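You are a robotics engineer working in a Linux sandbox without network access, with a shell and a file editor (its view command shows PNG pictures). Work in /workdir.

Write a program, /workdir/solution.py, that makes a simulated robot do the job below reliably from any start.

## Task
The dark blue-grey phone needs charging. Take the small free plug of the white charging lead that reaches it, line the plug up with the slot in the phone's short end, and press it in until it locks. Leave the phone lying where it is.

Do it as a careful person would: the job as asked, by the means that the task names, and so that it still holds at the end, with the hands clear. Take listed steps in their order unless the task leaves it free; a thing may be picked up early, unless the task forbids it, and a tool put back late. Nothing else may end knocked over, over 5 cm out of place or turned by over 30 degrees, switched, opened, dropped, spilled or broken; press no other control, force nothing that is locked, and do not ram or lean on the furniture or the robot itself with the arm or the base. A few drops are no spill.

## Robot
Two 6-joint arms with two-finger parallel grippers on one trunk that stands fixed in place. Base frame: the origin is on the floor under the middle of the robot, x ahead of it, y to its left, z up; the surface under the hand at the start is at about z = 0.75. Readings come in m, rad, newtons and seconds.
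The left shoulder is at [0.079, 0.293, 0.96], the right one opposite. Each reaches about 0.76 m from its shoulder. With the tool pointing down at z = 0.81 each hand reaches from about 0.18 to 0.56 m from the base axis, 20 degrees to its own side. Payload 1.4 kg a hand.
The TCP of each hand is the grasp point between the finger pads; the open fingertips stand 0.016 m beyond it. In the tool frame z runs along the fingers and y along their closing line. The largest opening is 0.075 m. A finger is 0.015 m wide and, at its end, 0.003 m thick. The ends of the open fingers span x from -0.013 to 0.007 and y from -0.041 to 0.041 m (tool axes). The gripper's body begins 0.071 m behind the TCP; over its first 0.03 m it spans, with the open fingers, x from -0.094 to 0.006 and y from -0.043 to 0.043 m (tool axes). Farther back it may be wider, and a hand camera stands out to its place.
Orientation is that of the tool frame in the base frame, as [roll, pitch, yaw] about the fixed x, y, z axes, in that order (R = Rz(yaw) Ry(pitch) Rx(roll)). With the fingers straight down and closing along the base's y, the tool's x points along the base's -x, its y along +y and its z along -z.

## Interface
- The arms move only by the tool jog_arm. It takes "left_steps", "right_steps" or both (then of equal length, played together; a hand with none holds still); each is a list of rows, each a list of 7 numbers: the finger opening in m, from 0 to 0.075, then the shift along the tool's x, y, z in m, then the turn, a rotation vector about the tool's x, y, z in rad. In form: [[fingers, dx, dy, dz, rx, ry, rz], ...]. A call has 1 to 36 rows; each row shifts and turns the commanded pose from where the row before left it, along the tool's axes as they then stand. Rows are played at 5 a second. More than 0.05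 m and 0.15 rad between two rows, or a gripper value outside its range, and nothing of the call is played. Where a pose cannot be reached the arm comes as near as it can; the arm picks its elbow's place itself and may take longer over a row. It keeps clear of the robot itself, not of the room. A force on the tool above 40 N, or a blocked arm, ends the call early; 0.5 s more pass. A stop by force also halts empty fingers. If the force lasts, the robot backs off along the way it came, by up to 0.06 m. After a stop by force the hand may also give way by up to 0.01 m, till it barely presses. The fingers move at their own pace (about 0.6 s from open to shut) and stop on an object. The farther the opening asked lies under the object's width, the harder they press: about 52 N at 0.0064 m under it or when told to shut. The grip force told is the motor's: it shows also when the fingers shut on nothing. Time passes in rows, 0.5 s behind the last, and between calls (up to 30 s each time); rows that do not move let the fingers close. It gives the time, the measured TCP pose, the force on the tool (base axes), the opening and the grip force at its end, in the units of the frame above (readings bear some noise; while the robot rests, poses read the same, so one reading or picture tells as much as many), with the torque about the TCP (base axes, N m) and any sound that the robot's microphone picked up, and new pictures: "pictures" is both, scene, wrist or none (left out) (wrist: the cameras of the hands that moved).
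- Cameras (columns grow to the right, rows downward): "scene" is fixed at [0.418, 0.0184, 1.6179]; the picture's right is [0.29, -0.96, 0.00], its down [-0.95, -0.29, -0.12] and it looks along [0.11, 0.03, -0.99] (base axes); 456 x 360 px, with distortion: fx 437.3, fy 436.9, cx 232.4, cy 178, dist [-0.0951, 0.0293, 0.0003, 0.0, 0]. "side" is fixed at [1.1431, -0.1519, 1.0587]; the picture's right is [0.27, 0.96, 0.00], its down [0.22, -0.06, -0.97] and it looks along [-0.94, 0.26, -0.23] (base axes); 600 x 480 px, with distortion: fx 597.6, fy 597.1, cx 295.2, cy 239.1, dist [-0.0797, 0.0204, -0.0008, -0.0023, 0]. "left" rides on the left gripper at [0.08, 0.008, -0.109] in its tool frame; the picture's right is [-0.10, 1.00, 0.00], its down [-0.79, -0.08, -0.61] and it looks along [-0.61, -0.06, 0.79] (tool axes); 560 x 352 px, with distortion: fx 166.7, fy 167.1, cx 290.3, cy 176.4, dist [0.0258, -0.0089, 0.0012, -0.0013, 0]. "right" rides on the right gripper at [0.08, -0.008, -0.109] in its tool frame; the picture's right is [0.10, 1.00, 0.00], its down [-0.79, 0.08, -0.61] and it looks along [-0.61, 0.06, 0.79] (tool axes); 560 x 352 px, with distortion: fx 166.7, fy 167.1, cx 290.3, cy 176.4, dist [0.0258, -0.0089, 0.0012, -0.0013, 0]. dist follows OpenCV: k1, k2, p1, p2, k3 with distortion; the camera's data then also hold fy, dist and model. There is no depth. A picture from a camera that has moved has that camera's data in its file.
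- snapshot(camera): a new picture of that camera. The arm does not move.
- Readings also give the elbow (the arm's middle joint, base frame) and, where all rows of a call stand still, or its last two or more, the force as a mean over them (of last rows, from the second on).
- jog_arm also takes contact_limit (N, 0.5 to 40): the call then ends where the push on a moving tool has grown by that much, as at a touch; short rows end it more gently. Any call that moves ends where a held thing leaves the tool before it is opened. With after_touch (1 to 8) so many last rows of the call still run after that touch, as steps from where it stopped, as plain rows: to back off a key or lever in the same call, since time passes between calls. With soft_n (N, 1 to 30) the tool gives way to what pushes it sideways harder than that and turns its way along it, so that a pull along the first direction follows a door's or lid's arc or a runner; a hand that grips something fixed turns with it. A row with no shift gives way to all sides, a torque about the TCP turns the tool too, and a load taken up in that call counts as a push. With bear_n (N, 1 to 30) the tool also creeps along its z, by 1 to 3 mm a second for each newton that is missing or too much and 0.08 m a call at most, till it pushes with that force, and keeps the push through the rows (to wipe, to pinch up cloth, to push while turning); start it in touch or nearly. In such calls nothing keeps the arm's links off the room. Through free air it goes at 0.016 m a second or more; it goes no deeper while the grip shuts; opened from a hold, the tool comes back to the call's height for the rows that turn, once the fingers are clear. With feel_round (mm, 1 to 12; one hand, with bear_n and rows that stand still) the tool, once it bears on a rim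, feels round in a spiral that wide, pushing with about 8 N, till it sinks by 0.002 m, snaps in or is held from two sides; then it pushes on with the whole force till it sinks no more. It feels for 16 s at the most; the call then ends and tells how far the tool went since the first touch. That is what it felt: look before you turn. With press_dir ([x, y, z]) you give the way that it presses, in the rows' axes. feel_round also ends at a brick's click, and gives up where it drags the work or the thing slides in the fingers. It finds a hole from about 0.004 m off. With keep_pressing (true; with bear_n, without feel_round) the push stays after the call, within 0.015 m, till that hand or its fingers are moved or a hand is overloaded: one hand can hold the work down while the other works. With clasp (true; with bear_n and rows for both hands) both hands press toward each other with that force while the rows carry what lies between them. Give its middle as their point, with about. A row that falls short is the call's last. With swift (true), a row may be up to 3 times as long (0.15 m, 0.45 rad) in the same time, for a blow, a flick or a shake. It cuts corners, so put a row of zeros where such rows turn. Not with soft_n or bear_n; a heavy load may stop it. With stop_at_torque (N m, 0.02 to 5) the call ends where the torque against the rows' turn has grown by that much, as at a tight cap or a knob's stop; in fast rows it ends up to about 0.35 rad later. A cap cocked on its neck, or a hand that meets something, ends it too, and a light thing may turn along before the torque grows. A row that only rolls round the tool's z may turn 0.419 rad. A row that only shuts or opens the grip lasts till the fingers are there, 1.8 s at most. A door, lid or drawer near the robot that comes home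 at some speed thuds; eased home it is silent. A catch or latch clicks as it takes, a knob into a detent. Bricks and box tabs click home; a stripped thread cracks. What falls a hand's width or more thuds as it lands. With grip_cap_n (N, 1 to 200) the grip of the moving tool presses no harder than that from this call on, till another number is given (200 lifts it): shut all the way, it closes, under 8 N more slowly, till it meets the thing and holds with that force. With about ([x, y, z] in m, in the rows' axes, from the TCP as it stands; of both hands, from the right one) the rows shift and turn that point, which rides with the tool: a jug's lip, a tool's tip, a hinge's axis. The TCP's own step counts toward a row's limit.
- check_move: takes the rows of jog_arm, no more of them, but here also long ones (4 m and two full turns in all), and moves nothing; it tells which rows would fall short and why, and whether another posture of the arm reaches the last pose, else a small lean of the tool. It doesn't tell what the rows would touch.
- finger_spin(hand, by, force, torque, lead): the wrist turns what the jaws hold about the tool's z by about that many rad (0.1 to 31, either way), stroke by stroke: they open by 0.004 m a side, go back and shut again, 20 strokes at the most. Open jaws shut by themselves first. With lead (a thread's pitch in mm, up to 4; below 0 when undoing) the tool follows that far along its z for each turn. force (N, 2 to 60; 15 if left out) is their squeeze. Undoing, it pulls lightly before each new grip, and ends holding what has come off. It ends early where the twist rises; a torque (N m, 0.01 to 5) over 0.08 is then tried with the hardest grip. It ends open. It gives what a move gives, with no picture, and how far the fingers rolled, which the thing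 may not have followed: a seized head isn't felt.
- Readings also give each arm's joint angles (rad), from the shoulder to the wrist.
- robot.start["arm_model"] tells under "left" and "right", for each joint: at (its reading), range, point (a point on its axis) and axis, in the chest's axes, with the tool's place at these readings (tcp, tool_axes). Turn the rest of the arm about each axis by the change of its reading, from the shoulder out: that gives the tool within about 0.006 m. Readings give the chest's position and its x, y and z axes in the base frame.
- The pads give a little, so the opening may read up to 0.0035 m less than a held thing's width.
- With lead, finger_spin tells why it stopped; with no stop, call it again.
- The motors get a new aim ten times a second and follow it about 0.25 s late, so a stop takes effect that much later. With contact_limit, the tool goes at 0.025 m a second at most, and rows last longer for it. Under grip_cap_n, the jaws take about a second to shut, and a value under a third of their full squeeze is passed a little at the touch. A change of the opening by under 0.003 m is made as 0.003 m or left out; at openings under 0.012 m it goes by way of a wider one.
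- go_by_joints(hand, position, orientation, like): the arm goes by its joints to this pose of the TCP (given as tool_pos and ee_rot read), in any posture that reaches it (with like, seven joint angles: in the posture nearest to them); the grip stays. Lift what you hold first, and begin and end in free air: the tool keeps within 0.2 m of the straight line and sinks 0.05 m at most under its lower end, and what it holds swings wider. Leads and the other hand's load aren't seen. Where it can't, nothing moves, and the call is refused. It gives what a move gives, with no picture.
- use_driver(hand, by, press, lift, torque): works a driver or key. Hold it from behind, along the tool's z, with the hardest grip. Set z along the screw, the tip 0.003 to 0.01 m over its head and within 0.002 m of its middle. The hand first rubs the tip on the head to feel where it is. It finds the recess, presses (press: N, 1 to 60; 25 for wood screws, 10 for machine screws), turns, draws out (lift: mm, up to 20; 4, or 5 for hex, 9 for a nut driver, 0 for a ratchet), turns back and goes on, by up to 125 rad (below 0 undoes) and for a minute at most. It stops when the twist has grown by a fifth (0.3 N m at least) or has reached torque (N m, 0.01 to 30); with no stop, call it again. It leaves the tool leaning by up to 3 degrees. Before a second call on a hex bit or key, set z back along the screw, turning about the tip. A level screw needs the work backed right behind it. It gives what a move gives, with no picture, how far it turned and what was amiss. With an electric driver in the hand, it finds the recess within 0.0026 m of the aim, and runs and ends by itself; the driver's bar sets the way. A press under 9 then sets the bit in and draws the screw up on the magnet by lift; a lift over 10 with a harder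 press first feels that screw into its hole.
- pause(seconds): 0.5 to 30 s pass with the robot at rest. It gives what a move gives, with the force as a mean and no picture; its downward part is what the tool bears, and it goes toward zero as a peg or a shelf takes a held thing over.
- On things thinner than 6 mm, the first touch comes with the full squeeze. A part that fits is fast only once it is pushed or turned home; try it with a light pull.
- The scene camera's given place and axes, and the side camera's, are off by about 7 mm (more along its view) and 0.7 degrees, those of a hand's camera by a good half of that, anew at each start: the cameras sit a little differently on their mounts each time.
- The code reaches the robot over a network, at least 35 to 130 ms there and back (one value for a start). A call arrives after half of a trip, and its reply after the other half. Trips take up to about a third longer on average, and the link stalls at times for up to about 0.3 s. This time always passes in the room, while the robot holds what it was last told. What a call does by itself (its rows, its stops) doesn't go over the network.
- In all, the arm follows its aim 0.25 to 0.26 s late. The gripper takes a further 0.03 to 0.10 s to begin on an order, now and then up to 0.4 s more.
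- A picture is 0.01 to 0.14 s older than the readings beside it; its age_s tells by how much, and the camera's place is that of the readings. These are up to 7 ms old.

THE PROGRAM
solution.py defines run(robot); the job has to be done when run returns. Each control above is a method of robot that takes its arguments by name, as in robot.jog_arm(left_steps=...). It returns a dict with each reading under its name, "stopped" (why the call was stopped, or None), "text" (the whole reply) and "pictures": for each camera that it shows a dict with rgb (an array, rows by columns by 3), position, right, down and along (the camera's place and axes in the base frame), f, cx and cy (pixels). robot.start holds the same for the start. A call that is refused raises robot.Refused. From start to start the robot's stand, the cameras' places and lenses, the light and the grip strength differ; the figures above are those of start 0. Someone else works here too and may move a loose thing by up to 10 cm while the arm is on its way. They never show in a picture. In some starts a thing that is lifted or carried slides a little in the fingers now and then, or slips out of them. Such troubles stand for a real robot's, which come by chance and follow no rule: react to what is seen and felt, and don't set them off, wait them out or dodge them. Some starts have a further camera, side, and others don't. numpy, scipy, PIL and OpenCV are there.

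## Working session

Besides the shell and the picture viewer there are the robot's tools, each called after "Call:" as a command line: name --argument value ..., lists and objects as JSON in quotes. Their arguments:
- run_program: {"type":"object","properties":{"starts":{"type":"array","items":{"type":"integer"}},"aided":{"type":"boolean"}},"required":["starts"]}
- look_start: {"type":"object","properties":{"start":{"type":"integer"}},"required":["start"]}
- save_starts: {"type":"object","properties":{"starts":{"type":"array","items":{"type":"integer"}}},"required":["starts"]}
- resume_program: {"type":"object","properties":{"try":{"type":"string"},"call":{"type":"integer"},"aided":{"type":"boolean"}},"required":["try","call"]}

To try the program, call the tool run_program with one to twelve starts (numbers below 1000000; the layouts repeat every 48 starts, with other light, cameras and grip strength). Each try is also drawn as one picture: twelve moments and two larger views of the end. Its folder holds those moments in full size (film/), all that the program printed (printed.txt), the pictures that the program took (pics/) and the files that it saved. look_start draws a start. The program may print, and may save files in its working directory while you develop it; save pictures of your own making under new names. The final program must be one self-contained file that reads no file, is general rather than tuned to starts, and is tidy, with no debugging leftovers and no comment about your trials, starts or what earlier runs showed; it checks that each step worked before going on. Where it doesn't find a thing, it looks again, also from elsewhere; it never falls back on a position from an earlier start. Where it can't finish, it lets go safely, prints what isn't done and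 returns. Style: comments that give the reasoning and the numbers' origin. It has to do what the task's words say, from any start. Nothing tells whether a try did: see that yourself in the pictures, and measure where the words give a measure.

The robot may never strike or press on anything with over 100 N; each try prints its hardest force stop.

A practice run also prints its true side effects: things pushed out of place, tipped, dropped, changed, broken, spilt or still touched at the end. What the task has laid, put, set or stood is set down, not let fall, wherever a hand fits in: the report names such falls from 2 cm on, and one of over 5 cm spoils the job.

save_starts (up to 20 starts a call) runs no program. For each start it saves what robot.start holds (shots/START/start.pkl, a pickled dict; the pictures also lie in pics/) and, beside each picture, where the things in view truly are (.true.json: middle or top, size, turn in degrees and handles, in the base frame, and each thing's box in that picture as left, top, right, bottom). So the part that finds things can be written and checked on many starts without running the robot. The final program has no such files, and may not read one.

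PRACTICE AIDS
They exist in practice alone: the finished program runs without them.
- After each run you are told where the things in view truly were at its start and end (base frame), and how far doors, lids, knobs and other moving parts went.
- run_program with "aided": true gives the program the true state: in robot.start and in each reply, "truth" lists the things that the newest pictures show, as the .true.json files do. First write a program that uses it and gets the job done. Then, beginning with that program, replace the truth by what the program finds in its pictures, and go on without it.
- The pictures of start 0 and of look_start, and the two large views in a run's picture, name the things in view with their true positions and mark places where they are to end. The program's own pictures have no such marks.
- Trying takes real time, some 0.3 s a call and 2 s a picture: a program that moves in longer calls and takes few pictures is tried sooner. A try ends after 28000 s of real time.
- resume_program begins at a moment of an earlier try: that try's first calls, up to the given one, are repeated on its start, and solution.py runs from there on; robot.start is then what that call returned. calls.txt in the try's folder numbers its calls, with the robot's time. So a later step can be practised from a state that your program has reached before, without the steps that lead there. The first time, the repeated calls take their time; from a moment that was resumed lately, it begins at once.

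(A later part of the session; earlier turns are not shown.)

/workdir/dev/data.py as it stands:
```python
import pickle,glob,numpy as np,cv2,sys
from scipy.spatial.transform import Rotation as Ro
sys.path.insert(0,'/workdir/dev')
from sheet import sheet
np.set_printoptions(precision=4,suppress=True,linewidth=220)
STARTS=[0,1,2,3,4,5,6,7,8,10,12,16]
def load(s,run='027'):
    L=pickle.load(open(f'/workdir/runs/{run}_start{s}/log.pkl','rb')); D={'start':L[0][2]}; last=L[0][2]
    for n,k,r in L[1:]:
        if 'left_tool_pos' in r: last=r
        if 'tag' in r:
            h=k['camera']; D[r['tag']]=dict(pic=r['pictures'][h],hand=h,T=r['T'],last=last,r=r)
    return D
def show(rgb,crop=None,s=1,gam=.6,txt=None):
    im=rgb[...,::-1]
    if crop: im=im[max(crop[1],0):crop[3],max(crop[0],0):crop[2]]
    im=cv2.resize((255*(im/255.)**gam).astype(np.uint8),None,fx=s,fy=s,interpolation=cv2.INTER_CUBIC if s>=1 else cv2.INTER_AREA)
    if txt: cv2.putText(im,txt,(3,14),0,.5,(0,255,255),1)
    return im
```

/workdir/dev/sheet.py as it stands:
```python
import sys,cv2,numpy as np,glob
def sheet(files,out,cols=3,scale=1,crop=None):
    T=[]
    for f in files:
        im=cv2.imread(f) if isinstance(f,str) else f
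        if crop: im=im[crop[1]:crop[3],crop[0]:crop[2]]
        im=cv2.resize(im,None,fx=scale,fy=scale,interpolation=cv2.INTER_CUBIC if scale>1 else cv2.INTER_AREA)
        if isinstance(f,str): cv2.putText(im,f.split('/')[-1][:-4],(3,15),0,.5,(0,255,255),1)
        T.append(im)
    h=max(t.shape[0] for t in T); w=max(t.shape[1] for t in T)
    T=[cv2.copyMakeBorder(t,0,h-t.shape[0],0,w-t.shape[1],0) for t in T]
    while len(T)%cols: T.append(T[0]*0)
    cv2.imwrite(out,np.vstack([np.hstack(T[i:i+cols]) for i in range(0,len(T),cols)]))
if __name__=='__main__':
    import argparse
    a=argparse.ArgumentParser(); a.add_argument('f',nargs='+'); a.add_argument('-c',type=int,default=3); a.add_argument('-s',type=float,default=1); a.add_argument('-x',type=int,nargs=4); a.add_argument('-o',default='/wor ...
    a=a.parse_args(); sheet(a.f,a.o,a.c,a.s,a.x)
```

```bash
cd /workdir; cat src/50_job.py
```

```text
# ---------------------------------------------------------------- the job

# The lean of the tool, in degrees. More lean gives more reach, but from about 50
# on the hand's camera touches the table.
LEAN = 44.0
# The fingers take the plug this far behind its tip: on the body, and far enough
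# back to stay clear of the phone when the plug is home.
GRIP_BEHIND_TIP = 0.019
# Where the phone is held, from its middle towards the camera end: on the last of
# the straight sides, past the buttons and as far as can be from the other hand.
HOLD_AT = 0.054
# The height at which hand and camera clear the phone, and a slip of the plug is harmless.
CARRY_HEIGHT = 0.035
# The plug meets the slot turned by this many degrees, corner first.
SLANT = 10.0
ATTEMPTS = 8


class Job:
    def __init__(self, robot):
        self.world = World()
        self.body = Body(robot, self.world)
        self.plug_hand = self.phone_hand = None
        # Which hand holds the plug, and the pose of the plug's tip in that hand.
        self.carrier = self.tip_in_hand = None
        # The joint angles at which the phone is held.
        self.hold = None

    # -------- poses

    @property
    def phone(self):
        return self.world.frame("phone")

    @property
    def near_side(self):
        """1 if the phone's y axis points towards the robot, else -1."""
        return -np.sign(self.phone[0, 1])

    def grip_pose(self, hand, height=0.0):
        """Where a hand takes the plug as it lies now, or a pose above that."""
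        lean = LEAN
        if hand == self.plug_hand:
            # Lean with the plug's nose, so that the plug is level at the usual lean.
            lean += np.clip(np.degrees(self.world.part("plug")[3]), -2, 4)
        place = [PLUG_TIP[0] - GRIP_BEHIND_TIP, 0, self.world.plug_floor - TABLE + height]
        return hand_pose(self.world.level_frame("plug"), place, lean)

    def hold_pose(self, height=0.0, aside=0.0):
        return hand_pose(self.phone, [HOLD_AT, aside, height], LEAN, 180)

    def tip_at(self, offset, heading=0.0, pitch=0.0):
        """The pose of the carrying hand that puts the plug's tip so far from the slot."""
        axes = Rotation.from_euler("yz", [-pitch, heading], degrees=True).as_matrix()
        return self.phone @ pose(SLOT + offset, axes) @ inv(self.tip_in_hand)

    def tip_now(self):
        """The carried plug's tip as seen from the slot, in the phone's axes."""
        return (inv(self.phone) @ self.body.where(self.carrier) @ self.tip_in_hand)[:3, 3] - SLOT

    def waiting_pose(self):
        """Where the plug is carried to: before the slot, or to a spot that both arms reach."""
        side = self.near_side
        if self.carrier == self.plug_hand:
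            return self.tip_at([-0.025, 0, CARRY_HEIGHT - SLOT[2]], -SLANT * side)
        return hand_pose(self.phone, [-0.05, 0.08 * side, CARRY_HEIGHT], LEAN, -75 * side)

    # -------- looking

    def raise_hand(self, hand, height=0.06):
        goal = self.body.where(hand)
        if goal[2, 3] < TABLE + 0.7 * height:
            goal[2, 3] = TABLE + height
            self.body.travel({hand: goal}, 0.06)

    def park(self, spread=0.0):
        """Take the hands up and out to the sides, clear of the work and of the scene camera's view."""
        goals = {}
        for hand, side in zip(HANDS, (1, -1)):
            self.raise_hand(hand)
            place = [0.34, side * (0.27 + spread), TABLE + 0.17]
            goals[hand] = hand_pose(np.eye(4), place, 25, -15 * side)
        self.body.travel(goals)

    def survey(self):
        """Find phone and plug from above, and share out the work between the hands."""
        for spread in (0.0, 0.07):
            self.park(spread)
            view = self.body.view("scene")
            if self.world.survey_phone(view) and self.world.survey_plug(view):
                break
        else:
            raise Setback("the phone or the plug is not to be seen")
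        at_slot = hand_pose(self.phone, SLOT - [GRIP_BEHIND_TIP, 0, 0], LEAN)
        self.plug_hand, self.phone_hand = sorted(
            HANDS, key=lambda hand: self.body.arms[hand].shortfall(at_slot))

    def find(self, hand, thing):
        """Look with a hand for a thing. The phone always helps to tell where the hand is."""
        if thing not in self.body.look(hand, *dict.fromkeys(["phone", thing])):
            raise Setback(f"the {thing} is not where it was seen")

    def hover_over_plug(self, hand):
        """Two looks from different heights, which also tell how the plug is tipped."""
        body, plug = self.body, self.world.level_frame("plug")
        # The first is steep, where the phone's back mirrors least, and from so far
        # back that all the phone shows: the picture begins 5.5 cm behind the fingertips.
        corners = carry(inv(plug) @ self.phone, PHONE_CORNERS)
        back = np.clip(-corners[:, 0].min() - 0.055, 0, 0.07)
        body.arms[hand].told_opening = WIDE_OPEN
        body.travel({hand: hand_pose(plug, [-back, 0, 0.07], 28)})
        self.find(hand, "plug")
        body.arms[hand].told_opening = 0.036
        body.travel({hand: self.grip_pose(hand, 0.05)}, 0.08)
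        self.find(hand, "plug")

    # -------- the plug

    def grip_plug(self, hand):
        body = self.body
        body.travel({hand: self.grip_pose(hand, 0.012)}, 0.04)
        body.settle(hand, self.grip_pose(hand, 0.010), [0.002, 0.003, 0.005], 2)
        body.touch_down(hand, self.grip_pose(hand))
        body.settle(hand, self.grip_pose(hand, -0.0005), [0.0015, 0.003, 0.0025], 5)
        body.set_fingers(hand, 0.0)
        # The fingers centre the plug and turn it their way; the rest stays as it lay.
        tip = inv(body.where(hand)) @ self.world.frame("plug") @ pose(PLUG_TIP)
        ahead = tip[:3, 0] * [1, 0, 1] / norm(tip[[0, 2], 0])
        axes = np.c_[ahead, [0, 1, 0], np.cross(ahead, [0, 1, 0])]
        self.carrier, self.tip_in_hand = hand, pose(tip[:3, 3] * [1, 0, 1], axes)
        self.check_grip()

    def check_grip(self):
        # The pads give by up to 3.5 mm; on the sleeve or on edge they would shut to 7 mm.
        if not PLUG_WIDTH - 0.0035 < self.body.arms[self.carrier].opening < PLUG_WIDTH + 0.001:
            raise Setback("the fingers do not hold the plug by its body")

    def carry_plug(self):
        body, hand = self.body, self.carrier
        if self.world.plug_depth() > -0.003:
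            # The tip may still be in the mouth of the slot.
            body.travel({hand: self.tip_at([-0.012, 0, 0.001])}, 0.02)
        self.raise_hand(hand, CARRY_HEIGHT + self.world.plug_floor - TABLE)
        self.check_grip()
        body.travel({hand: self.waiting_pose()}, 0.08)
        self.check_grip()

    def lay_plug(self):
        """Set the plug down under the hand, and let go of it."""
        body, hand = self.body, self.carrier
        goal = body.where(hand)
        if goal[2, 3] > TABLE + 0.015:
            goal[2, 3] = TABLE + 0.012
            body.travel({hand: goal}, 0.04)
        goal[2, 3] = TABLE - 0.002
        body.touch_down(hand, goal)
        self.let_go_of_plug()

    def let_go_of_plug(self):
        hand = self.carrier
        self.body.relax(hand)
        self.body.set_fingers(hand, 0.036)
        self.carrier = None
        self.raise_hand(hand, 0.05)

    # -------- the phone

    def hold_phone(self):
        """Take the phone by its sides at the camera end, and press it on the table."""
        body, hand = self.body, self.phone_hand
        arm, aside = body.arms[hand], 0.0
        arm.told_opening = WIDE_OPEN
        body.travel({hand: self.hold_pose(0.07)})
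        self.find(hand, "phone")
        for _ in range(4):
            body.travel({hand: self.hold_pose(0.03, aside)}, 0.06)
            self.find(hand, "phone")
            # The open fingers clear the phone by only 1.5 mm a side.
            body.travel({hand: self.hold_pose(0.016, aside)}, 0.04)
            body.settle(hand, self.hold_pose(0.014, aside), [0.003, 0.0006, 0.003])
            body.touch_down(hand, self.hold_pose(0, aside))
            landed = (inv(self.phone) @ body.where(hand))[:3, 3]
            if landed[2] < PHONE_HEIGHT / 2:
                break
            # A finger stands on the phone's rim: aim off against the drift next time.
            aside = np.clip(aside - landed[1], -0.003, 0.003)
        opening = body.set_fingers(hand, 0.0)
        self.hold = arm.joints
        if abs(opening - PHONE_WIDTH + 0.001) > 0.003:
            raise Setback("the fingers do not hold the phone by its sides")
        body.play({hand: np.linspace(arm.told, self.holding(np.zeros(3)), 7)[1:]})
        # The grip has shifted the phone a little.
        self.world.doubt("phone", [0.002, 0.002, 0.02])

    def holding(self, push):
        """The command with which the phone is held against a push at its slot.

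        The arms are far too soft to stand against a push unaided. The hand bears on
        the table with 11 N, whose friction takes a good part; it answers the rest.
        """
        arm = self.body.arms[self.phone_hand]
        slot = carry(self.phone, SLOT) - self.world.part(self.phone_hand)[:3]
        return (self.hold + arm.yielding(self.hold, -11 * UP)
                + arm.yielding(self.hold, -0.6 * push * [1, 1, 0], slot))

    def let_go_of_phone(self):
        hand = self.phone_hand
        self.body.relax(hand)
        self.body.set_fingers(hand, WIDE_OPEN)
        self.hold = None
        self.raise_hand(hand)

    # -------- plugging in

    def press(self, *stages):
        """Go through stages of (rows, heading, pitch, force), the plug's tip staying where it is.

        Heading, pitch and force are in the phone's frame.
        """
        body, tip = self.body, self.tip_now()
        arm = body.arms[self.plug_hand]
        paths = {hand: [body.arms[hand].told] for hand in HANDS}
        for rows, heading, pitch, force in stages:
            joints = body.joints_for(self.plug_hand, self.tip_at(tip, heading, pitch))
            push = self.phone[:3, :3] @ force
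            at = carry(arm.forward(joints)[0], self.tip_in_hand[:3, 3])
            ends = {self.plug_hand: joints + arm.yielding(joints, push, at),
                    self.phone_hand: self.holding(push)}
            for hand, end in ends.items():
                paths[hand] += list(np.linspace(paths[hand][-1], end, rows + 1)[1:])
        body.play({hand: path[1:] for hand, path in paths.items()})
        self.check_grip()

    def feel_into_slot(self):
        """Hook a corner of the tip into the slot, then swing the plug straight.

        The slot leaves a straight tip under 0.5 mm of play, finer than these arms
        can aim. A corner drops in from anywhere along the slot.
        """
        body, hand, side = self.body, self.plug_hand, self.near_side
        slant, aside = -SLANT * side, -0.003 * side
        self.find(hand, "phone")
        body.travel({hand: self.tip_at([-0.007, aside, 0.009], slant, -2)}, 0.04)
        body.touch_down(hand, self.tip_at([-0.006, aside, -0.001], slant, -2))
        for gap in (0.003, -0.002):
            body.settle(hand, self.tip_at([-gap, aside, -0.002], slant, -2), [0.002, 0.001, 0.003], 4)
        # With the fingertips on the table, pitching takes the tip across the slot's height.
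        self.press((2, slant, -2, (3, 0, -3)), (3, slant, -2, (7, 0, -3)))
        self.press((6, slant, 5, (7, 0, -3)), (3, slant, 2, (7, 0, -3)))
        # Slide the corner to the slot's end: the whole tip is then before the slot.
        for sideways in (2, 4, 5):
            self.press((3, slant, 1, (4, sideways * side, 0)))
        # The arms' give alone moves the reading by up to 6 mm here.
        if abs(self.tip_now()[1]) > 0.009:
            raise Setback("the plug slid past the slot")
        self.press((3, slant / 2, 1, (7, 3 * side, 0)), (4, 0, 1, (7, 3 * side, 0)))
        self.press((3, 0, 0, (10, 0, 0)))

    def press_home(self):
        """Push until the plug snaps in; if it sticks, rock it a little under the push."""
        self.body.heard_snap = False
        push = (20, 0, 0)
        rocking = [(3, heading, pitch, push) for heading, pitch in ((0, 3), (0, -3), (3, 0), (-3, 0), (0, 0))]
        for stages in ([(10, 0, 0, push), (2, 0, 0, push)], rocking):
            if not self.body.heard_snap:
                self.press(*stages)
        self.press((8, 0, 0, (0, 0, 0)))

    def seated(self):
        """Whether the plug lies home, by the newest look and by ear."""
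        depth = self.world.plug_depth()
        # The catch begins about half way in, and the pictures tell depth to about 1 mm.
        return depth > (METAL_LENGTH / 2 if self.body.heard_snap else METAL_LENGTH - 0.0012)

    def attempt(self):
        """Take the job from however things lie to its end."""
        self.survey()
        if self.body.arms[self.plug_hand].shortfall(self.grip_pose(self.plug_hand)) > max(
                0.001, self.body.arms[self.phone_hand].shortfall(self.grip_pose(self.phone_hand))):
            self.hover_over_plug(self.phone_hand)
            self.grip_plug(self.phone_hand)
            self.carry_plug()
            self.lay_plug()
            self.survey()
        hand = self.plug_hand
        self.hover_over_plug(hand)
        if self.seated():
            return
        if self.world.plug_depth() > 0.0015:
            # It sticks in the slot, which has lined it up: grip it afresh and press on.
            self.hold_phone()
            self.world.doubt("plug", [0.002, 0.002, 0.02, 0.0])
            self.find(hand, "plug")
            self.grip_plug(hand)
        else:
            self.grip_plug(hand)
            self.carry_plug()
            self.hold_phone()
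            self.feel_into_slot()
        self.press_home()
        self.let_go_of_plug()
        self.let_go_of_phone()
        if not self.body.heard_snap:
            raise Setback("the plug has not locked")
        self.survey()
        if not self.seated():
            raise Setback("the plug is not in the slot")

    def let_go(self):
        """After a setback: set the plug down, release the phone, and doubt the hands' errors."""
        if self.carrier:
            in_air = self.body.where(self.carrier)[2, 3] > TABLE + 0.02
            if in_air and self.body.arms[self.carrier].opening > 0.002:
                self.body.travel({self.carrier: self.waiting_pose()}, 0.08)
                self.lay_plug()
            else:
                self.let_go_of_plug()
        if self.hold is not None:
            self.let_go_of_phone()
        for hand in HANDS:
            self.raise_hand(hand)
            self.world.restart(hand, 0.0)


def run(robot):
    job, trouble = Job(robot), None
    for _ in range(ATTEMPTS):
        try:
            if trouble:
                job.let_go()
            job.attempt()
            trouble = None
            break
        except Setback as setback:
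            trouble = str(setback)
            print("Setback:", trouble)
    for _ in range(3):
        try:
            job.let_go()
            job.park()
            break
        except Setback as setback:
            print("Setback while clearing the hands:", setback)
    print(f"Not done: the plug is not locked in the phone ({trouble})." if trouble else "Plugged in.")
```

```bash
cd /workdir; cat dev/debug.py dev/sum.py dev/looks.py dev/build.sh; wc runs/031_start7/trace.txt; cut -c1-170 runs/031_start7/trace.txt | head -90
```

```text
# ================= dev only: logging =================
import pickle, functools, traceback
LOG=[]; TXT=[]; CUR={'job':None,'T':{},'n':0}
def say(*a): TXT.append(' '.join(str(x) for x in a))
def f1(v,k=1e3): return '['+' '.join(f'{x*k:.1f}' for x in v)+']'
def truth_line():
    T=CUR['T']; a,p=T.get('phone lead plug'),T.get('phone')
    if not a or not p: return ''
    P=pose([*p['centre'][:2],TABLE],turn(np.radians(p['yaw']+270)*UP))
    y,t=np.radians(a['yaw']+90),np.radians(a['tilt']-90); tip=np.array(a['centre'])+.0165*np.array([np.cos(y)*np.cos(t),np.sin(y)*np.cos(t),np.sin(t)])
    return f"T tip {f1(carry(inv(P),tip)-SLOT)} y{(a['yaw']-p['yaw'])%360-180:.0f} p{a['tilt']-90:.0f} ph {f1(p['centre'])} {p['yaw']%360-180:.0f} {p.get('tilt')}"
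class Spy:
    def __init__(s,r): s.r=r; s.start=r.start; s.Refused=r.Refused; s.up(r.start)
    def up(s,r):
        for t in r.get('truth',[]): CUR['T'][t['name']]=t
    def __getattr__(s,name):
        def call(**k):
            r=getattr(s.r,name)(**k); s.up(r); CUR['n']+=1; job=CUR['job']
            LOG.append((name,k,dict(r,T=dict(CUR['T']),state=job and job.world.state.copy())))
            if name=='jog_arm':
                o=[]
                for h in HANDS:
                    if h+'_steps' in k:
                        a=job.body.arms[h]; a.read(r); W=inv(job.phone)@job.body.where(h); e=Rotation.from_matrix(W[:3,:3]@np.diag([-1.,1,-1])).as_euler('yxz',degrees=True)
                        o.append(f"{h[0]}{len(k[h+'_steps'])} {f1(W[:3,3])} l{-e[0]:.1f} r{e[1]:.1f} h{e[2]:.1f} lead {(1e3*(a.told-a.joints)).round().astype(int)} q3 {a.joints[2]:.2f} F{r[h+'_wrist_force']} w{a.opening*1e3:.1f}".replace(', ',' '))
                if job.carrier and job.tip_in_hand is not None: o.append('tip '+f1(job.tip_now()))
                say(f"  {CUR['n']:3} t{r['t']:.0f}",*o,truth_line(),*[l for l in r['text'].split('\n') if not l.startswith(('left_','right_','chest','t:','left joints','right joints','stops so'))])
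            else: say(f"  {CUR['n']:3}",name,k)
            return r
        return call
def traced(cls,name,show=False,keep=False):
    f=getattr(cls,name)
    @functools.wraps(f)
    def g(self,*a,**k):
        say(name,*[str(x).replace('np.float64','') for x in a if isinstance(x,(str,tuple))])
        if keep:
            j=CUR['job']; r,j.body.robot=j.body.robot,None
            pickle.dump((j,CUR['n'],CUR['T']),open(f"ck_{CUR['n']:03}_{name}.pkl",'wb')) if False else open(f"ck_{CUR['n']:03}_{name}.pkl",'wb').write(freeze(j)); j.body.robot=r
        r=f(self,*a,**k)
        if show: say('     ->',r)
        return r
    setattr(cls,name,g)
def freeze(j):
    d=lambda o,skip=():{k:v for k,v in vars(o).items() if k not in skip}
    return pickle.dumps((d(j,('world','body')),d(j.world),{h:d(a) for h,a in j.body.arms.items()},CUR['n'],CUR['T']))
def thaw(robot,blob):
    j=Job(robot); a,w,arms,CUR['n'],T=pickle.loads(blob); vars(j).update(a); vars(j.world).update(w); CUR['T']={**T,**CUR['T']}
    for h in arms: vars(j.body.arms[h]).update(arms[h]); j.body.arms[h].read(robot.start)
    return j
for n in [n for n,v in vars(Job).items() if callable(v) and not n.startswith('_') and not n.endswith(('_pose','tip_at','tip_now','check_grip','holding','find'))]:
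    traced(Job,n,keep=n in('hold_phone','feel_into_slot','press_home','grip_plug','carry_plug'))
traced(Body,'settle'); traced(Job,'seated',True); traced(Body,'touch_down')
_fit=fit_outline
BEST=[]
def fit_outline(view,outline,cam_of,x,C,seed=0):
    r0=_fit(view,outline,cam_of,x,C,seed)
    if seed==0: BEST.clear()
    BEST.append(r0)
    if len(x)>6 and seed<3: return r0
    r=max(BEST,key=lambda f:f[2])
    say('      fit',outline.__name__,f'{r[2]:.2f}',f'{min(b[2] for b in BEST):.2f}',f"depth {CUR['job'].world.plug_depth()*1e3:.1f}",*([f"L{f1(r[0][:3])}{f1(r[0][3:6],57.3)} R{f1(r[0][6:9])}{f1(r[0][9:12],57.3)} ph {f1(r[0][18:20])} {r[0][20]*57.3:.1f} plug {f1(r[0][21:23])}{f1(r[0][23:],57.3)}"] if len(x)>6 else [f1(r[0])])); return r0
_init=Job.__init__
def init(self,robot): _init(self,robot); CUR['job']=self
Job.__init__=init
_run=run
def run(robot):
    try:
        if 'RESUME' in globals(): experiment(thaw(Spy(robot),RESUME))
        else: _run(Spy(robot))
    except Exception: say(traceback.format_exc()); print(traceback.format_exc()[-600:])
    finally:
        open('trace.txt','w').write('\n'.join(TXT)+'\n'); pickle.dump(LOG,open('log.pkl','wb'))
import sys,glob,re,os
def steps(d):
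    out=[];cur=None
    for l in open(d+'/trace.txt'):
        if not l.startswith(' '): out.append([l.strip(),[]])
        elif out: out[-1][1].append(l.rstrip())
    return out
def tip(l):
    m=re.search(r'T tip \[(.*?)\] (y\S+) (p\S+)',l); e=re.search(r' tip \[(.*?)\] T',l)
    return (f"({m[1]} {m[2]} {m[3]})" if m else '')+(f"e({e[1]})" if e and '-e' in sys.argv else '')
for d in sorted(glob.glob(f'/workdir/runs/{sys.argv[1]}*'),key=lambda d:int(d.split('start')[1])):
    txt=open(d+'/trace.txt').read(); S=steps(d)
    fits=re.findall(r'fit (\w\w)\w+ (\d\.\d\d)',txt); low=[a+b for a,b in fits if float(b)<.8]
    st=re.findall(r'^ +(\d+) t.*?(stopped in row \d+ \((\w+) hand\): .{22}|would meet the other arm|out of reach)',txt,re.M)
    pr=[]; 
    for i,(n,ls) in enumerate(S):
        ls=[l for l in ls if re.match(r' +\d+ t',l)]
        if n.startswith('press (') and ls: pr.append(ls[-1].split()[0]+tip(ls[-1])+('SNAP' if 'snap' in ls[-1] else ''))
    n=re.findall(r'^ +(\d+) t(\d+)',txt,re.M)[-1]
    print(os.path.basename(d),n,'HO' if 'lay_plug' in txt else '','SNAP' if 'heard: snap' in txt else 'no snap',open(d+'/printed.txt').read().strip().replace('\n',' / ')[:400],'| low',*low,'| stops',*[f"{a}:{b[15:]}" for a,b,c in st])
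    if '-p' in sys.argv: print('     ',*pr)
# looks.py RUN_start,call ... : hand/scene pictures with the estimate after the fit drawn in
import sys; sys.path.insert(0,'/workdir/dev')
from data import *
for f in ('10_head','20_vision','30_world','40_arm'): exec(open(f'/workdir/src/{f}.py').read())
T=[]
for a in sys.argv[1:]:
    run,c=a.split(','); c=int(c); L=pickle.load(open(f'/workdir/runs/{run}/log.pkl','rb')); n,k,r=L[c-1]; h=k['camera']; v=View(r['pictures'][h])
    T.append(show(v.lens['rgb'],(0,0,560,230) if h in HANDS else None,1.25,txt=a))
sheet(T,'/workdir/view/a.png',2)
#!/bin/bash
# build.sh final | dev | resume CKFILE EXPERIMENT.py
cd /workdir; cat src/*.py > solution.py
[ "$1" = final ] || cat dev/debug.py >> solution.py
if [ "$1" = resume ]; then python3 -c "
import base64,sys; print('import base64; RESUME=base64.b64decode(%r)'%base64.b64encode(open('$2','rb').read()))" >> solution.py; cat $3 >> solution.py; fi
python3 -c "import ast;ast.parse(open('solution.py').read())"
  340  6458 33776 runs/031_start7/trace.txt
attempt
survey
park
raise_hand left
raise_hand right
    1 t2 l8 [340.8 269.0 172.1] l25.2 r-0.1 h-15.0 lead [ -6 -12  11  -9  -5  -7] q3 2.18 F[3.5 -1.6 2.3] w75.0 r8 [341.7 -271.6 171.4] l25.3 r-0.2 h15.2 lead [  2 -12   
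    2 snapshot {'camera': 'scene'}
      fit phone_outline 0.95 0.95 depth -inf L[0.0 0.0 0.0][0.0 0.0 0.0] R[0.0 0.0 0.0][0.0 0.0 0.0] ph [570.5 0.6] 89.7 plug [0.0 0.0][0.0 0.0]
      fit plug_outline 0.97 0.97 depth -inf L[0.0 0.0 0.0][0.0 0.0 0.0] R[0.0 0.0 0.0][0.0 0.0 0.0] ph [570.4 0.8] 89.7 plug [628.5 66.7][-1.3 1.9]
hover_over_plug left
    3 t7 l15 [68.4 -16.1 64.6] l27.5 r0.1 h-90.9 lead [  5  21 -39  23   8   4] q3 0.78 F[-12.5 6.3 -0.8] w75.0 T tip [140.0 -76.5 -1.2] y-90 p0 ph [580.0 13.0 754.0] 0 9
    4 snapshot {'camera': 'left'}
      fit finger_outline 1.00 1.00 depth -inf [2.8 -6.7 -5.0 2.5 1.4 2.9]
      fit phone_outline 0.95 0.95 depth -inf L[-6.3 1.4 -12.7][-0.4 4.3 1.8] R[0.0 0.0 0.0][0.0 0.0 0.0] ph [575.1 -0.5] 89.8 plug [633.2 65.5][-1.2 1.9]
      fit plug_outline 1.00 1.00 depth -inf L[-7.1 0.9 -12.5][-0.5 4.2 1.7] R[0.0 0.0 0.0][0.0 0.0 0.0] ph [574.4 -0.9] 89.8 plug [632.2 65.0][-1.5 1.1]
    5 t9 l6 [66.6 -52.6 42.8] l43.1 r0.6 h-91.1 lead [  3 -28  13 -18   3  -6] q3 1.19 F[1.1 -0.2 -1.1] w36.0 T tip [140.0 -76.5 -1.2] y-90 p0 ph [580.0 13.0 754.0] 0 90
    6 snapshot {'camera': 'left'}
      fit phone_outline 0.84 0.84 depth -inf L[-6.0 -1.8 -18.0][-1.4 5.1 2.7] R[0.0 0.0 0.0][0.0 0.0 0.0] ph [574.3 -1.0] 89.5 plug [632.4 64.7][-1.6 1.0]
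      fit plug_outline 1.00 0.94 depth -inf L[-3.4 0.8 -18.8][-1.3 5.1 2.3] R[-0.0 -0.0 -0.0][-0.0 -0.0 -0.0] ph [576.7 1.3] 89.9 plug [635.4 67.7][-1.1 -0.7]
grip_plug left
    7 t11 l4 [67.5 -55.1 10.1] l43.8 r0.0 h-91.1 lead [ -2  13   6 -13  -2   7] q3 1.28 F[1.1 -1.5 2.0] w36.0 T tip [140.0 -76.5 -1.2] y-90 p0 ph [580.0 13.0 754.0] 0 90
settle left
touch_down left
    8 t13 l7 [68.3 -53.7 -1.0] l43.7 r-0.0 h-90.9 lead [-1 29 -3 -6  6  5] q3 1.29 F[-6.2 2.0 4.9] w36.0 T tip [140.0 -76.5 -1.2] y-90 p0 ph [580.0 13.0 754.0] 0 90
settle left
    9 t14 l1 [67.5 -55.7 -1.1] l44.2 r0.0 h-91.2 lead [  0  21  12 -11   5   0] q3 1.29 F[-1.3 0.3 4.6] w36.0 T tip [140.0 -76.5 -1.2] y-90 p0 ph [580.0 13.0 754.0] 0 90
   10 t16 l4 [66.5 -56.1 -0.5] l44.4 r-0.2 h-91.4 lead [ 0 22 10 -5  9  0] q3 1.29 F[-0.3 -0.2 3.1] w10.7 T tip [136.7 -76.5 0.4] y-91 p2 ph [580.0 13.0 754.0] 0 90
carry_plug
raise_hand left
   11 t17 l3 [70.0 -54.6 32.3] l43.9 r0.3 h-91.0 lead [  2 -13 -10   0   3   0] q3 1.28 F[2.0 -1.4 -3.5] w10.7 tip [142.6 -73.6 31.5] T tip [138.7 -74.5 30.1] y-91 p1 ph 
   12 t20 l12 [-49.7 80.4 34.9] l43.8 r0.1 h-75.0 lead [  5  14 -10   2   9   4] q3 1.27 F[-5.3 7.1 1.6] w10.7 tip [28.2 62.0 34.1] T tip [36.3 55.1 39.0] y-75 p4 ph [580
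lay_plug
   13 t21 l3 [-49.7 81.2 11.9] l43.8 r-0.2 h-75.1 lead [ 4 19 -6  4 10  3] q3 1.30 F[0.2 0.5 0.8] w10.7 tip [28.3 62.9 11.0] T tip [36.3 55.1 17.0] y-75 p4 ph [580.0 13.0
touch_down left
   14 t23 l7 [-48.7 80.9 -3.6] l43.9 r0.2 h-74.9 lead [ 3 26 -7 -1  0  0] q3 1.30 F[-1.8 1.8 3.5] w10.7 tip [29.2 62.6 -4.4] T tip [37.3 55.1 1.0] y-75 p4 ph [580.0 13.0 
let_go_of_plug
   15 t24 l1 [-47.2 79.3 -2.2] l44.1 r0.0 h-74.7 lead [ 4  5 -5  5  0  3] q3 1.31 F[2.6 -3.9 -1.3] w10.7 tip [30.8 61.0 -3.0] T tip [37.3 55.1 1.0] y-75 p4 ph [580.0 13.0
   16 t25 l4 [-41.9 81.2 -2.3] l44.5 r1.6 h-74.4 lead [  2   6  -8 -11 -20   6] q3 1.31 F[1.2 -2.5 2.2] w35.5 tip [36.1 62.9 -2.9] T tip [44.2 52.8 1.2] y-60 p5 ph [580.0
raise_hand left
   17 t27 l5 [-41.8 83.5 47.5] l43.9 r1.5 h-74.8 lead [  2 -10 -19  10  -6   7] q3 1.27 F[-1.6 2.9 -2.8] w35.7 T tip [44.2 52.8 1.2] y-60 p5 ph [580.0 13.0 754.0] 0 90
survey
park
raise_hand left
raise_hand right
   18 t30 l13 [269.2 237.5 174.2] l25.4 r-0.2 h-104.9 lead [ 3 -4 -9 -1  1  0] q3 2.18 F[-1.6 -0.6 -4.2] w35.7 r13 [-271.0 236.3 170.4] l25.2 r0.1 h-74.6 lead [ 3 -8  3 -
   19 snapshot {'camera': 'scene'}
      fit phone_outline 1.00 1.00 depth -inf L[-7.4 0.4 -18.8][-1.2 5.1 2.4] R[-0.0 -0.0 -0.0][-0.0 -0.0 -0.0] ph [572.7 0.7] 89.8 plug [631.3 67.2][-1.2 -0.8]
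      fit plug_outline 0.97 0.97 depth -inf L[-7.4 0.4 -18.8][-1.2 5.1 2.4] R[-0.0 -0.0 -0.0][-0.0 -0.0 -0.0] ph [572.7 0.8] 89.8 plug [506.0 -35.1][29.9 1.9]
hover_over_plug right
   20 t34 r11 [-35.8 69.0 69.4] l27.6 r0.1 h-59.9 lead [ 1 14 -7 -1 -2 -8] q3 1.38 F[-9.0 -5.9 0.5] w75.0 T tip [44.2 52.8 1.2] y-60 p5 ph [580.0 13.0 754.0] 0 90
   21 snapshot {'camera': 'right'}
      fit finger_outline 1.00 1.00 depth -inf [-3.9 1.9 -2.1 -1.2 -1.0 3.0]
      fit phone_outline 0.99 0.99 depth -inf L[-5.4 5.0 -18.8][-1.1 5.1 2.4] R[-5.2 -9.6 1.1][-0.2 -1.1 -2.5] ph [574.7 5.4] 89.7 plug [508.0 -30.6][29.9 1.9]
      fit plug_outline 0.96 0.96 depth -inf L[-5.3 5.5 -18.8][-1.2 5.1 2.4] R[-5.6 -8.6 2.2][-0.0 -0.7 -2.3] ph [574.8 6.0] 89.6 plug [507.9 -30.2][29.6 4.4]
   22 t37 r6 [-37.9 68.9 49.0] l47.4 r0.1 h-60.0 lead [  5 -18  16 -21   9   5] q3 1.84 F[5.4 2.7 -1.2] w36.0 T tip [44.2 52.8 1.2] y-60 p5 ph [580.0 13.0 754.0] 0 90
   23 snapshot {'camera': 'right'}
      fit phone_outline 0.98 0.98 depth -inf L[-5.4 6.2 -18.8][-1.3 5.1 2.2] R[-7.9 -9.7 1.4][0.4 -0.9 -3.1] ph [575.0 6.5] 89.9 plug [508.1 -30.1][29.8 4.3]
      fit plug_outline 0.94 0.94 depth -inf L[-5.4 6.6 -18.8][-1.3 5.1 2.2] R[-8.2 -8.7 1.6][0.6 -0.8 -3.0] ph [575.0 7.0] 89.8 plug [508.0 -29.7][29.6 4.7]
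seated
seated
     -> False
grip_plug right
   24 t39 r5 [-39.1 71.7 10.4] l47.6 r0.0 h-60.0 lead [ -4  15   9 -18  -3   7] q3 1.86 F[-1.0 -0.5 1.0] w36.0 T tip [44.2 52.8 1.2] y-60 p5 ph [580.0 13.0 754.0] 0 90
settle right
   25 t40 r1 [-39.6 69.2 11.7] l48.2 r-0.0 h-60.6 lead [ -3  15  13 -22   2   4] q3 1.86 F[-0.2 -0.6 2.5] w36.0 T tip [44.2 52.8 1.2] y-60 p5 ph [580.0 13.0 754.0] 0 90
touch_down right
   26 t42 r7 [-39.1 71.2 0.2] l47.7 r-0.0 h-60.4 lead [ -4  31  -9 -15  -9   0] q3 1.86 F[-6.9 -4.2 6.0] w36.0 T tip [44.2 52.8 1.2] y-60 p5 ph [580.0 13.0 754.0] 0 90
settle right
   27 t42 r1 [-37.3 68.6 2.0] l48.6 r0.1 h-60.1 lead [ -4  23  10 -12  -5  -3] q3 1.86 F[-0.6 -0.5 4.4] w36.0 T tip [44.2 52.8 1.2] y-60 p5 ph [580.0 13.0 754.0] 0 90
   28 t44 r4 [-38.3 68.1 0.3] l48.8 r0.0 h-60.3 lead [-3 19  5  0 -8 -3] q3 1.87 F[-1.4 -0.3 3.9] w10.8 T tip [45.5 53.9 1.0] y-59 p4 ph [580.0 13.0 754.0] 0 90
carry_plug
raise_hand right
   29 t46 r3 [-38.3 68.4 32.1] l48.3 r0.2 h-59.9 lead [  0 -22   4  -5   1   2] q3 1.85 F[3.0 2.9 -2.2] w10.8 tip [43.7 52.9 32.6] T tip [45.5 54.9 30.7] y-59 p3 ph [580.
   30 t49 r14 [-116.3 4.3 30.6] l43.9 r0.7 h-10.0 lead [ -3   3  13 -16  -5  -4] q3 0.98 F[-11.0 -1.5 0.3] w10.8 tip [-25.4 1.1 29.7] T tip [-23.7 -1.6 28.2] y-9 p-2 ph [
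hold_phone
   31 t52 l15 [53.4 -2.2 75.7] l44.4 r1.3 h-179.8 lead [  6  50 -54  42  -5  -3] q3 0.39 F[-10.6 2.7 0.3] w74.7 tip [-25.4 1.1 29.7] T tip [-24.7 -2.6 28.2] y-9 p-2 ph [5
   32 snapshot {'camera': 'left'}
      fit phone_outline 0.23 0.19 depth -inf L[-22.8 17.4 -51.9][1.0 4.7 -2.7] R[-8.2 -8.7 1.6][0.6 -0.8 -3.0] ph [575.0 7.0] 89.8 plug [507.9 -29.7][29.6 4.7]
let_go
   33 t54 r1 [-116.7 2.7 28.7] l44.1 r0.1 h-10.0 lead [ -1 -21  18 -15  -3  -1] q3 1.00 F[7.9 1.2 -2.0] w10.8 tip [-25.8 -0.4 27.9] T tip [-23.8 -3.9 25.2] y-10 p-2 ph [5
lay_plug
   34 t55 r3 [-116.2 7.1 17.9] l43.8 r0.8 h-9.9 lead [ -4  27  17 -43  -4  -3] q3 1.01 F[0.4 0.5 -1.4] w10.8 tip [-25.2 3.9 17.0] T tip [-24.8 0.1 14.2] y-10 p-2 ph [580.
let_go
let_go_of_plug
   35 t55 r1 [-116.2 7.1 17.6] l43.8 r0.8 h-10.0 lead [ 0  1 -4  4 -1 -3] q3 1.02 F[-0.6 0.3 0.0] w10.8 tip [-25.2 3.9 16.7] T tip [-24.8 0.1 14.2] y-10 p-2 ph [580.0 13.
let_go
let_go_of_plug
   36 t56 r1 [-116.2 7.2 17.7] l43.8 r0.8 h-9.9 lead [ 0 -1  3 -3  1  3] q3 1.01 F[-0.5 -1.0 0.4] w10.8 tip [-25.2 4.0 16.8] T tip [-24.8 0.1 14.2] y-10 p-2 ph [580.0 13.
   37 t58 r4 [-116.2 7.2 17.7] l43.8 r0.8 h-9.9 lead [ 0 -1  3 -3  1  3] q3 1.01 F[-0.1 0.5 0.9] w35.7 tip [-25.2 4.0 16.8] T tip [-23.3 10.1 1.8] y-33 p7 ph [580.0 13.0 
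raise_hand right
```

```bash
cd /workdir; grep -nE "^ +3[1-7] t" runs/031_start7/trace.txt | cut -c150-520; grep -E "^hold_phone" -A4 runs/031_start7/trace.txt | cut -c1-230; cat runs/031_start7/printed.txt | cut -c1-250; python3 dev/looks.py 031_start7,32 031_start7,4 031_start7,6 031_start7,23
```

```text
-2.6 28.2] y-9 p-2 ph [580.0 13.0 754.0] 0 90
3.9 25.2] y-10 p-2 ph [580.0 13.0 754.0] 0 90
 14.2] y-10 p-2 ph [580.0 13.0 754.0] 0 90 stopped in row 3 (left hand): the force on the tool passed its limit at 40 N (the readings are from after the stop); the commanded pose is now the measured one
] y-10 p-2 ph [580.0 13.0 754.0] 0 90 stopped in row 1 (left hand): the force on the tool passed its limit at 40 N (the readings are from after the stop); the commanded pose is now the measured one
] y-10 p-2 ph [580.0 13.0 754.0] 0 90
 y-33 p7 ph [580.0 13.0 754.0] 0 90
hold_phone
   31 t52 l15 [53.4 -2.2 75.7] l44.4 r1.3 h-179.8 lead [  6  50 -54  42  -5  -3] q3 0.39 F[-10.6 2.7 0.3] w74.7 tip [-25.4 1.1 29.7] T tip [-24.7 -2.6 28.2] y-9 p-2 ph [580.0 13.0 754.0] 0 90
   32 snapshot {'camera': 'left'}
      fit phone_outline 0.23 0.19 depth -inf L[-22.8 17.4 -51.9][1.0 4.7 -2.7] R[-8.2 -8.7 1.6][0.6 -0.8 -3.0] ph [575.0 7.0] 89.8 plug [507.9 -29.7][29.6 4.7]
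let_go
--
hold_phone
   58 t89 l16 [53.3 -1.5 78.9] l44.3 r1.1 h-179.8 lead [  3  59 -52  42  -7  -9] q3 0.70 F[-16.3 3.5 -0.4] w74.7 tip [-26.7 4.8 20.0] T tip [-24.8 2.1 17.8] y-10 p0 ph [580.0 13.0 754.0] 0 90
   59 snapshot {'camera': 'left'}
      fit phone_outline 1.00 1.00 depth -inf L[-23.8 10.2 -30.3][6.3 3.1 -6.1] R[-2.7 -7.5 0.9][0.7 -0.3 -2.8] ph [578.8 5.4] 89.9 plug [559.3 -104.2][56.9 5.5]
   60 t91 l6 [51.9 2.2 18.4] l43.9 r-0.3 h-179.9 lead [ -1  18 -28  34 -11  -4] q3 0.85 F[12.9 -1.7 -0.7] w74.7 tip [-26.7 4.5 20.3] T tip [-24.8 2.1 17.8] y-10 p0 ph [580.0 13.0 754.0] 0 90
--
hold_phone
   79 t121 l16 [52.0 -7.1 87.3] l44.9 r3.0 h-179.9 lead [  4  71 -67  67  -6  -5] q3 0.65 F[-14.3 3.5 -0.7] w74.7 tip [-26.9 3.6 21.6] T tip [-25.8 3.1 20.8] y-10 p0 ph [580.0 13.0 754.0] 0 90
   80 snapshot {'camera': 'left'}
      fit phone_outline 0.86 0.55 depth -inf L[-24.9 32.9 -26.6][8.9 7.7 -7.2] R[1.1 -12.2 1.1][0.5 -0.4 -3.1] ph [580.7 1.0] 89.9 plug [565.0 -113.1][54.2 5.0]
   81 t123 l5 [52.4 -9.8 42.0] l44.6 r2.5 h-179.9 lead [ 6 33 20 15 -8  6] q3 0.95 F[6.6 -0.5 1.5] w74.7 tip [-27.1 3.4 21.8] T tip [-25.8 3.1 20.8] y-10 p0 ph [580.0 13.0 754.0] 0 90
--
hold_phone
  104 t156 l16 [52.3 -7.2 87.7] l44.6 r2.8 h-179.7 lead [  4  76 -67  66 -11 -10] q3 0.58 F[-15.3 4.4 -0.8] w74.7 tip [-27.3 4.8 22.3] T tip [-26.8 2.9 20.5] y-11 p-1 ph [580.0 13.0 754.0] 0 90
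  105 snapshot {'camera': 'left'}
      fit phone_outline 0.70 0.25 depth -inf L[-31.9 14.4 -46.3][6.5 -1.1 -8.3] R[2.3 -11.8 0.5][0.9 -0.4 -3.0] ph [582.9 0.5] 90.0 plug [563.2 -113.8][56.1 5.5]
  106 t158 l6 [51.7 -5.7 38.5] l44.8 r2.3 h179.8 lead [  4  71 -91  63   9  -5] q3 0.51 F[-10.7 3.2 -0.7] w74.7 tip [-27.0 4.8 22.2] T tip [-26.8 3.1 20.5] y-10 p-1 ph [580.0 13.0 754.0] 0 90
--
hold_phone
  142 t214 l16 [52.9 -3.1 84.1] l44.5 r2.5 h179.9 lead [   2  114 -145   98  -10   -1] q3 0.55 F[-14.9 2.9 -0.8] w75.0 tip [-29.4 5.6 21.7] T tip [-26.8 3.1 19.8] y-10 p0 ph [580.0 13.0 754.0] 0 90
  143 snapshot {'camera': 'left'}
      fit phone_outline 0.73 0.23 depth -inf L[-27.7 31.0 -34.0][7.5 4.5 -7.2] R[2.8 -14.2 0.8][1.0 -0.5 -2.9] ph [584.3 -1.3] 89.7 plug [560.1 -117.3][55.4 5.2]
  144 t216 l7 [53.9 1.7 18.1] l44.1 r-0.6 h180.0 lead [  4  11 -14  20  -4   2] q3 0.73 F[8.2 -1.6 -0.5] w75.0 tip [-29.5 5.3 21.8] T tip [-26.8 3.1 19.8] y-10 p0 ph [580.0 13.0 754.0] 0 90
Setback: the phone is not where it was seen
Setback: stopped in row 3 (left hand): the force on the tool passed its limit at 40 N (the readings are from after the stop); the commanded pose is now the measured one
Setback: stopped in row 1 (left hand): the force on the tool passed its limit at 40 N (the readings are from after the stop); the commanded pose is now the measured one
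Setback: stopped in row 5 (left hand): the force on the tool passed its limit at 40 N (the readings are from after the stop); the commanded pose is now the measured one
Setback: the phone is not where it was seen
Setback: the phone is not where it was seen
Setback: the fingers do not hold the phone by its sides
Setback: the phone is not where it was seen
Not done: the plug is not locked in the phone (the phone is not where it was seen).
```

View /workdir/view/a.png

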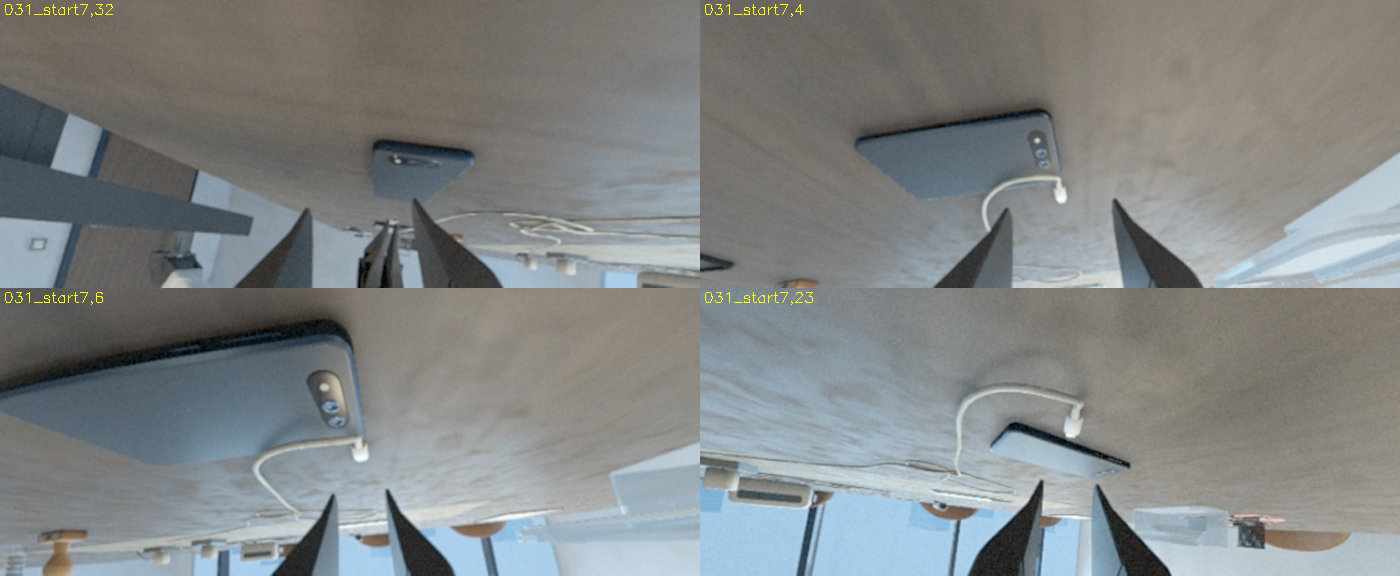

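```bash
cd /workdir; cat dev/data.py; cat > dev/t11.py <<'E'
import pickle,sys,numpy as np
L=pickle.load(open(f'runs/{sys.argv[1]}/log.pkl','rb')); h=sys.argv[2]
for c in map(int,sys.argv[3:]):
    n,k,r=L[c-1]
    print(c,n,round(r['t'],2) if 't' in r else None,r.get(h+'_tool_pos'),r.get(h+'_ee_rot'),r.get(h+'_joint angles'),r.get(h+'_wrist_force'),{a:(p.get('age_s'),np.round(p['position'],4)) for a,p in r.get('pictures',{}).items()})
E
python3 dev/t11.py 031_start7 left 31 32 33 34 35 36 37 58 59 60 61 62 63 64; sed -n '/^ *58 t/,/^let_go/p' runs/031_start7/trace.txt | cut -c1-210
```

```text
import pickle,glob,numpy as np,cv2,sys
from scipy.spatial.transform import Rotation as Ro
sys.path.insert(0,'/workdir/dev')
from sheet import sheet
np.set_printoptions(precision=4,suppress=True,linewidth=220)
STARTS=[0,1,2,3,4,5,6,7,8,10,12,16]
def load(s,run='027'):
    L=pickle.load(open(f'/workdir/runs/{run}_start{s}/log.pkl','rb')); D={'start':L[0][2]}; last=L[0][2]
    for n,k,r in L[1:]:
        if 'left_tool_pos' in r: last=r
        if 'tag' in r:
            h=k['camera']; D[r['tag']]=dict(pic=r['pictures'][h],hand=h,T=r['T'],last=last,r=r)
    return D
def show(rgb,crop=None,s=1,gam=.6,txt=None):
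    im=rgb[...,::-1]
    if crop: im=im[max(crop[1],0):crop[3],max(crop[0],0):crop[2]]
    im=cv2.resize((255*(im/255.)**gam).astype(np.uint8),None,fx=s,fy=s,interpolation=cv2.INTER_CUBIC if s>=1 else cv2.INTER_AREA)
    if txt: cv2.putText(im,txt,(3,14),0,.5,(0,255,255),1)
    return im
31 jog_arm 52.5 [0.583, 0.0626, 0.8587] [-3.108, 0.864, 1.606] [0.26, 1.279, 0.0, 0.393, 1.189, 0.744, -1.168] [-10.6, 2.7, 0.3] {}
32 snapshot None None None None None {'left': (0.031, array([0.5885, 0.1973, 0.8687]))}
33 jog_arm 53.6 [0.5867, 0.0617, 0.8623] [-3.138, 0.871, 1.583] [0.258, 1.283, 0.0, 0.375, 1.183, 0.742, -1.168] [-9.2, 3.1, 1.6] {}
34 jog_arm 54.7 [0.5761, 0.0516, 0.8548] [-3.051, 0.955, 1.625] [0.257, 1.262, 0.0, 0.478, 1.126, 0.641, -1.169] [-29.1, 4.4, -7.4] {}
35 jog_arm 55.3 [0.5547, 0.0562, 0.8181] [-2.856, 0.913, 1.782] [0.257, 1.299, 0.0, 0.543, 1.15, 0.635, -1.168] [-12.1, 2.2, -4.4] {}
36 jog_arm 56.1 [0.5547, 0.0562, 0.8176] [-2.857, 0.913, 1.778] [0.257, 1.293, 0.0, 0.553, 1.141, 0.635, -1.168] [-22.1, 2.9, -5.2] {}
37 jog_arm 57.6 [0.5555, 0.0562, 0.8183] [-2.863, 0.915, 1.775] [0.257, 1.293, 0.0, 0.553, 1.138, 0.635, -1.168] [-21.3, 2.8, -5.9] {}
58 jog_arm 89.3 [0.5747, 0.0689, 0.8438] [3.114, 0.773, 1.553] [0.279, 1.136, 0.0, 0.702, 1.023, 0.84, -1.19] [-16.3, 3.5, -0.4] {}
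59 snapshot None None None None None {'left': (0.039, array([0.5808, 0.2021, 0.8672]))}
60 jog_arm 91.4 [0.5983, 0.0554, 0.8131] [2.925, 0.808, 1.416] [0.288, 1.141, 0.0, 0.85, 0.724, 0.834, -1.178] [12.9, -1.7, -0.7] {}
61 snapshot None None None None None {'left': (0.032, array([0.6025, 0.1894, 0.8309]))}
62 jog_arm 92.5 [0.5982, 0.0554, 0.8131] [2.925, 0.808, 1.416] [0.288, 1.141, 0.0, 0.85, 0.724, 0.834, -1.178] [11.9, -1.8, -1.0] {}
63 jog_arm 94.1 [0.5982, 0.0553, 0.8131] [2.927, 0.808, 1.416] [0.288, 1.141, 0.0, 0.85, 0.724, 0.834, -1.178] [10.9, -2.5, -1.2] {}
64 jog_arm 95.3 [0.598, 0.0556, 0.8128] [2.927, 0.808, 1.417] [0.288, 1.141, 0.0, 0.852, 0.724, 0.834, -1.178] [1.0, -0.1, -1.0] {}
   58 t89 l16 [53.3 -1.5 78.9] l44.3 r1.1 h-179.8 lead [  3  59 -52  42  -7  -9] q3 0.70 F[-16.3 3.5 -0.4] w74.7 tip [-26.7 4.8 20.0] T tip [-24.8 2.1 17.8] y-10 p0 ph [580.0 13.0 754.0] 0 90
   59 snapshot {'camera': 'left'}
      fit phone_outline 1.00 1.00 depth -inf L[-23.8 10.2 -30.3][6.3 3.1 -6.1] R[-2.7 -7.5 0.9][0.7 -0.3 -2.8] ph [578.8 5.4] 89.9 plug [559.3 -104.2][56.9 5.5]
   60 t91 l6 [51.9 2.2 18.4] l43.9 r-0.3 h-179.9 lead [ -1  18 -28  34 -11  -4] q3 0.85 F[12.9 -1.7 -0.7] w74.7 tip [-26.7 4.5 20.3] T tip [-24.8 2.1 17.8] y-10 p0 ph [580.0 13.0 754.0] 0 90
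   61 snapshot {'camera': 'left'}
      fit phone_outline 0.31 0.30 depth -inf L[-17.4 1.6 -29.4][7.0 3.8 -5.8] R[-2.9 -7.5 0.9][0.7 -0.3 -2.8] ph [578.7 5.4] 89.8 plug [559.1 -104.2][56.8 5.5]
let_go
```

```bash
cd /workdir; grep -A1 -E "snapshot \{'camera': 'left'" runs/031_start7/trace.txt | grep -v '^--' | paste - - | sed 's/snapshot.*fit//' | cut -c1-100; python3 dev/looks.py 031_start7,59 031_start7,61 031_start7,80 031_start7,82 031_start7,105 031_start7,107
```

```text
    4  finger_outline 1.00 1.00 depth -inf [2.8 -6.7 -5.0 2.5 1.4 2.9]
    6  phone_outline 0.84 0.84 depth -inf L[-6.0 -1.8 -18.0][-1.4 5.1 2.7] R[0.0 0.0 0.0][0.0 0.0 0.
   32  phone_outline 0.23 0.19 depth -inf L[-22.8 17.4 -51.9][1.0 4.7 -2.7] R[-8.2 -8.7 1.6][0.6 -0.
   59  phone_outline 1.00 1.00 depth -inf L[-23.8 10.2 -30.3][6.3 3.1 -6.1] R[-2.7 -7.5 0.9][0.7 -0.
   61  phone_outline 0.31 0.30 depth -inf L[-17.4 1.6 -29.4][7.0 3.8 -5.8] R[-2.9 -7.5 0.9][0.7 -0.3
   80  phone_outline 0.86 0.55 depth -inf L[-24.9 32.9 -26.6][8.9 7.7 -7.2] R[1.1 -12.2 1.1][0.5 -0.
   82  phone_outline 0.27 0.24 depth -inf L[-28.4 34.0 -39.5][9.5 7.9 -6.5] R[1.0 -12.1 1.1][0.6 -0.
  105  phone_outline 0.70 0.25 depth -inf L[-31.9 14.4 -46.3][6.5 -1.1 -8.3] R[2.3 -11.8 0.5][0.9 -0
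  107  phone_outline 1.00 1.00 depth -inf L[-27.5 8.1 -41.4][7.3 2.7 -6.4] R[2.1 -11.8 0.5][0.9 -0.4
  143  phone_outline 0.73 0.23 depth -inf L[-27.7 31.0 -34.0][7.5 4.5 -7.2] R[2.8 -14.2 0.8][1.0 -0.
  145  phone_outline 0.27 0.27 depth -inf L[-21.7 26.5 -37.5][8.0 3.8 -6.9] R[2.8 -14.0 0.8][1.0 -0.
```

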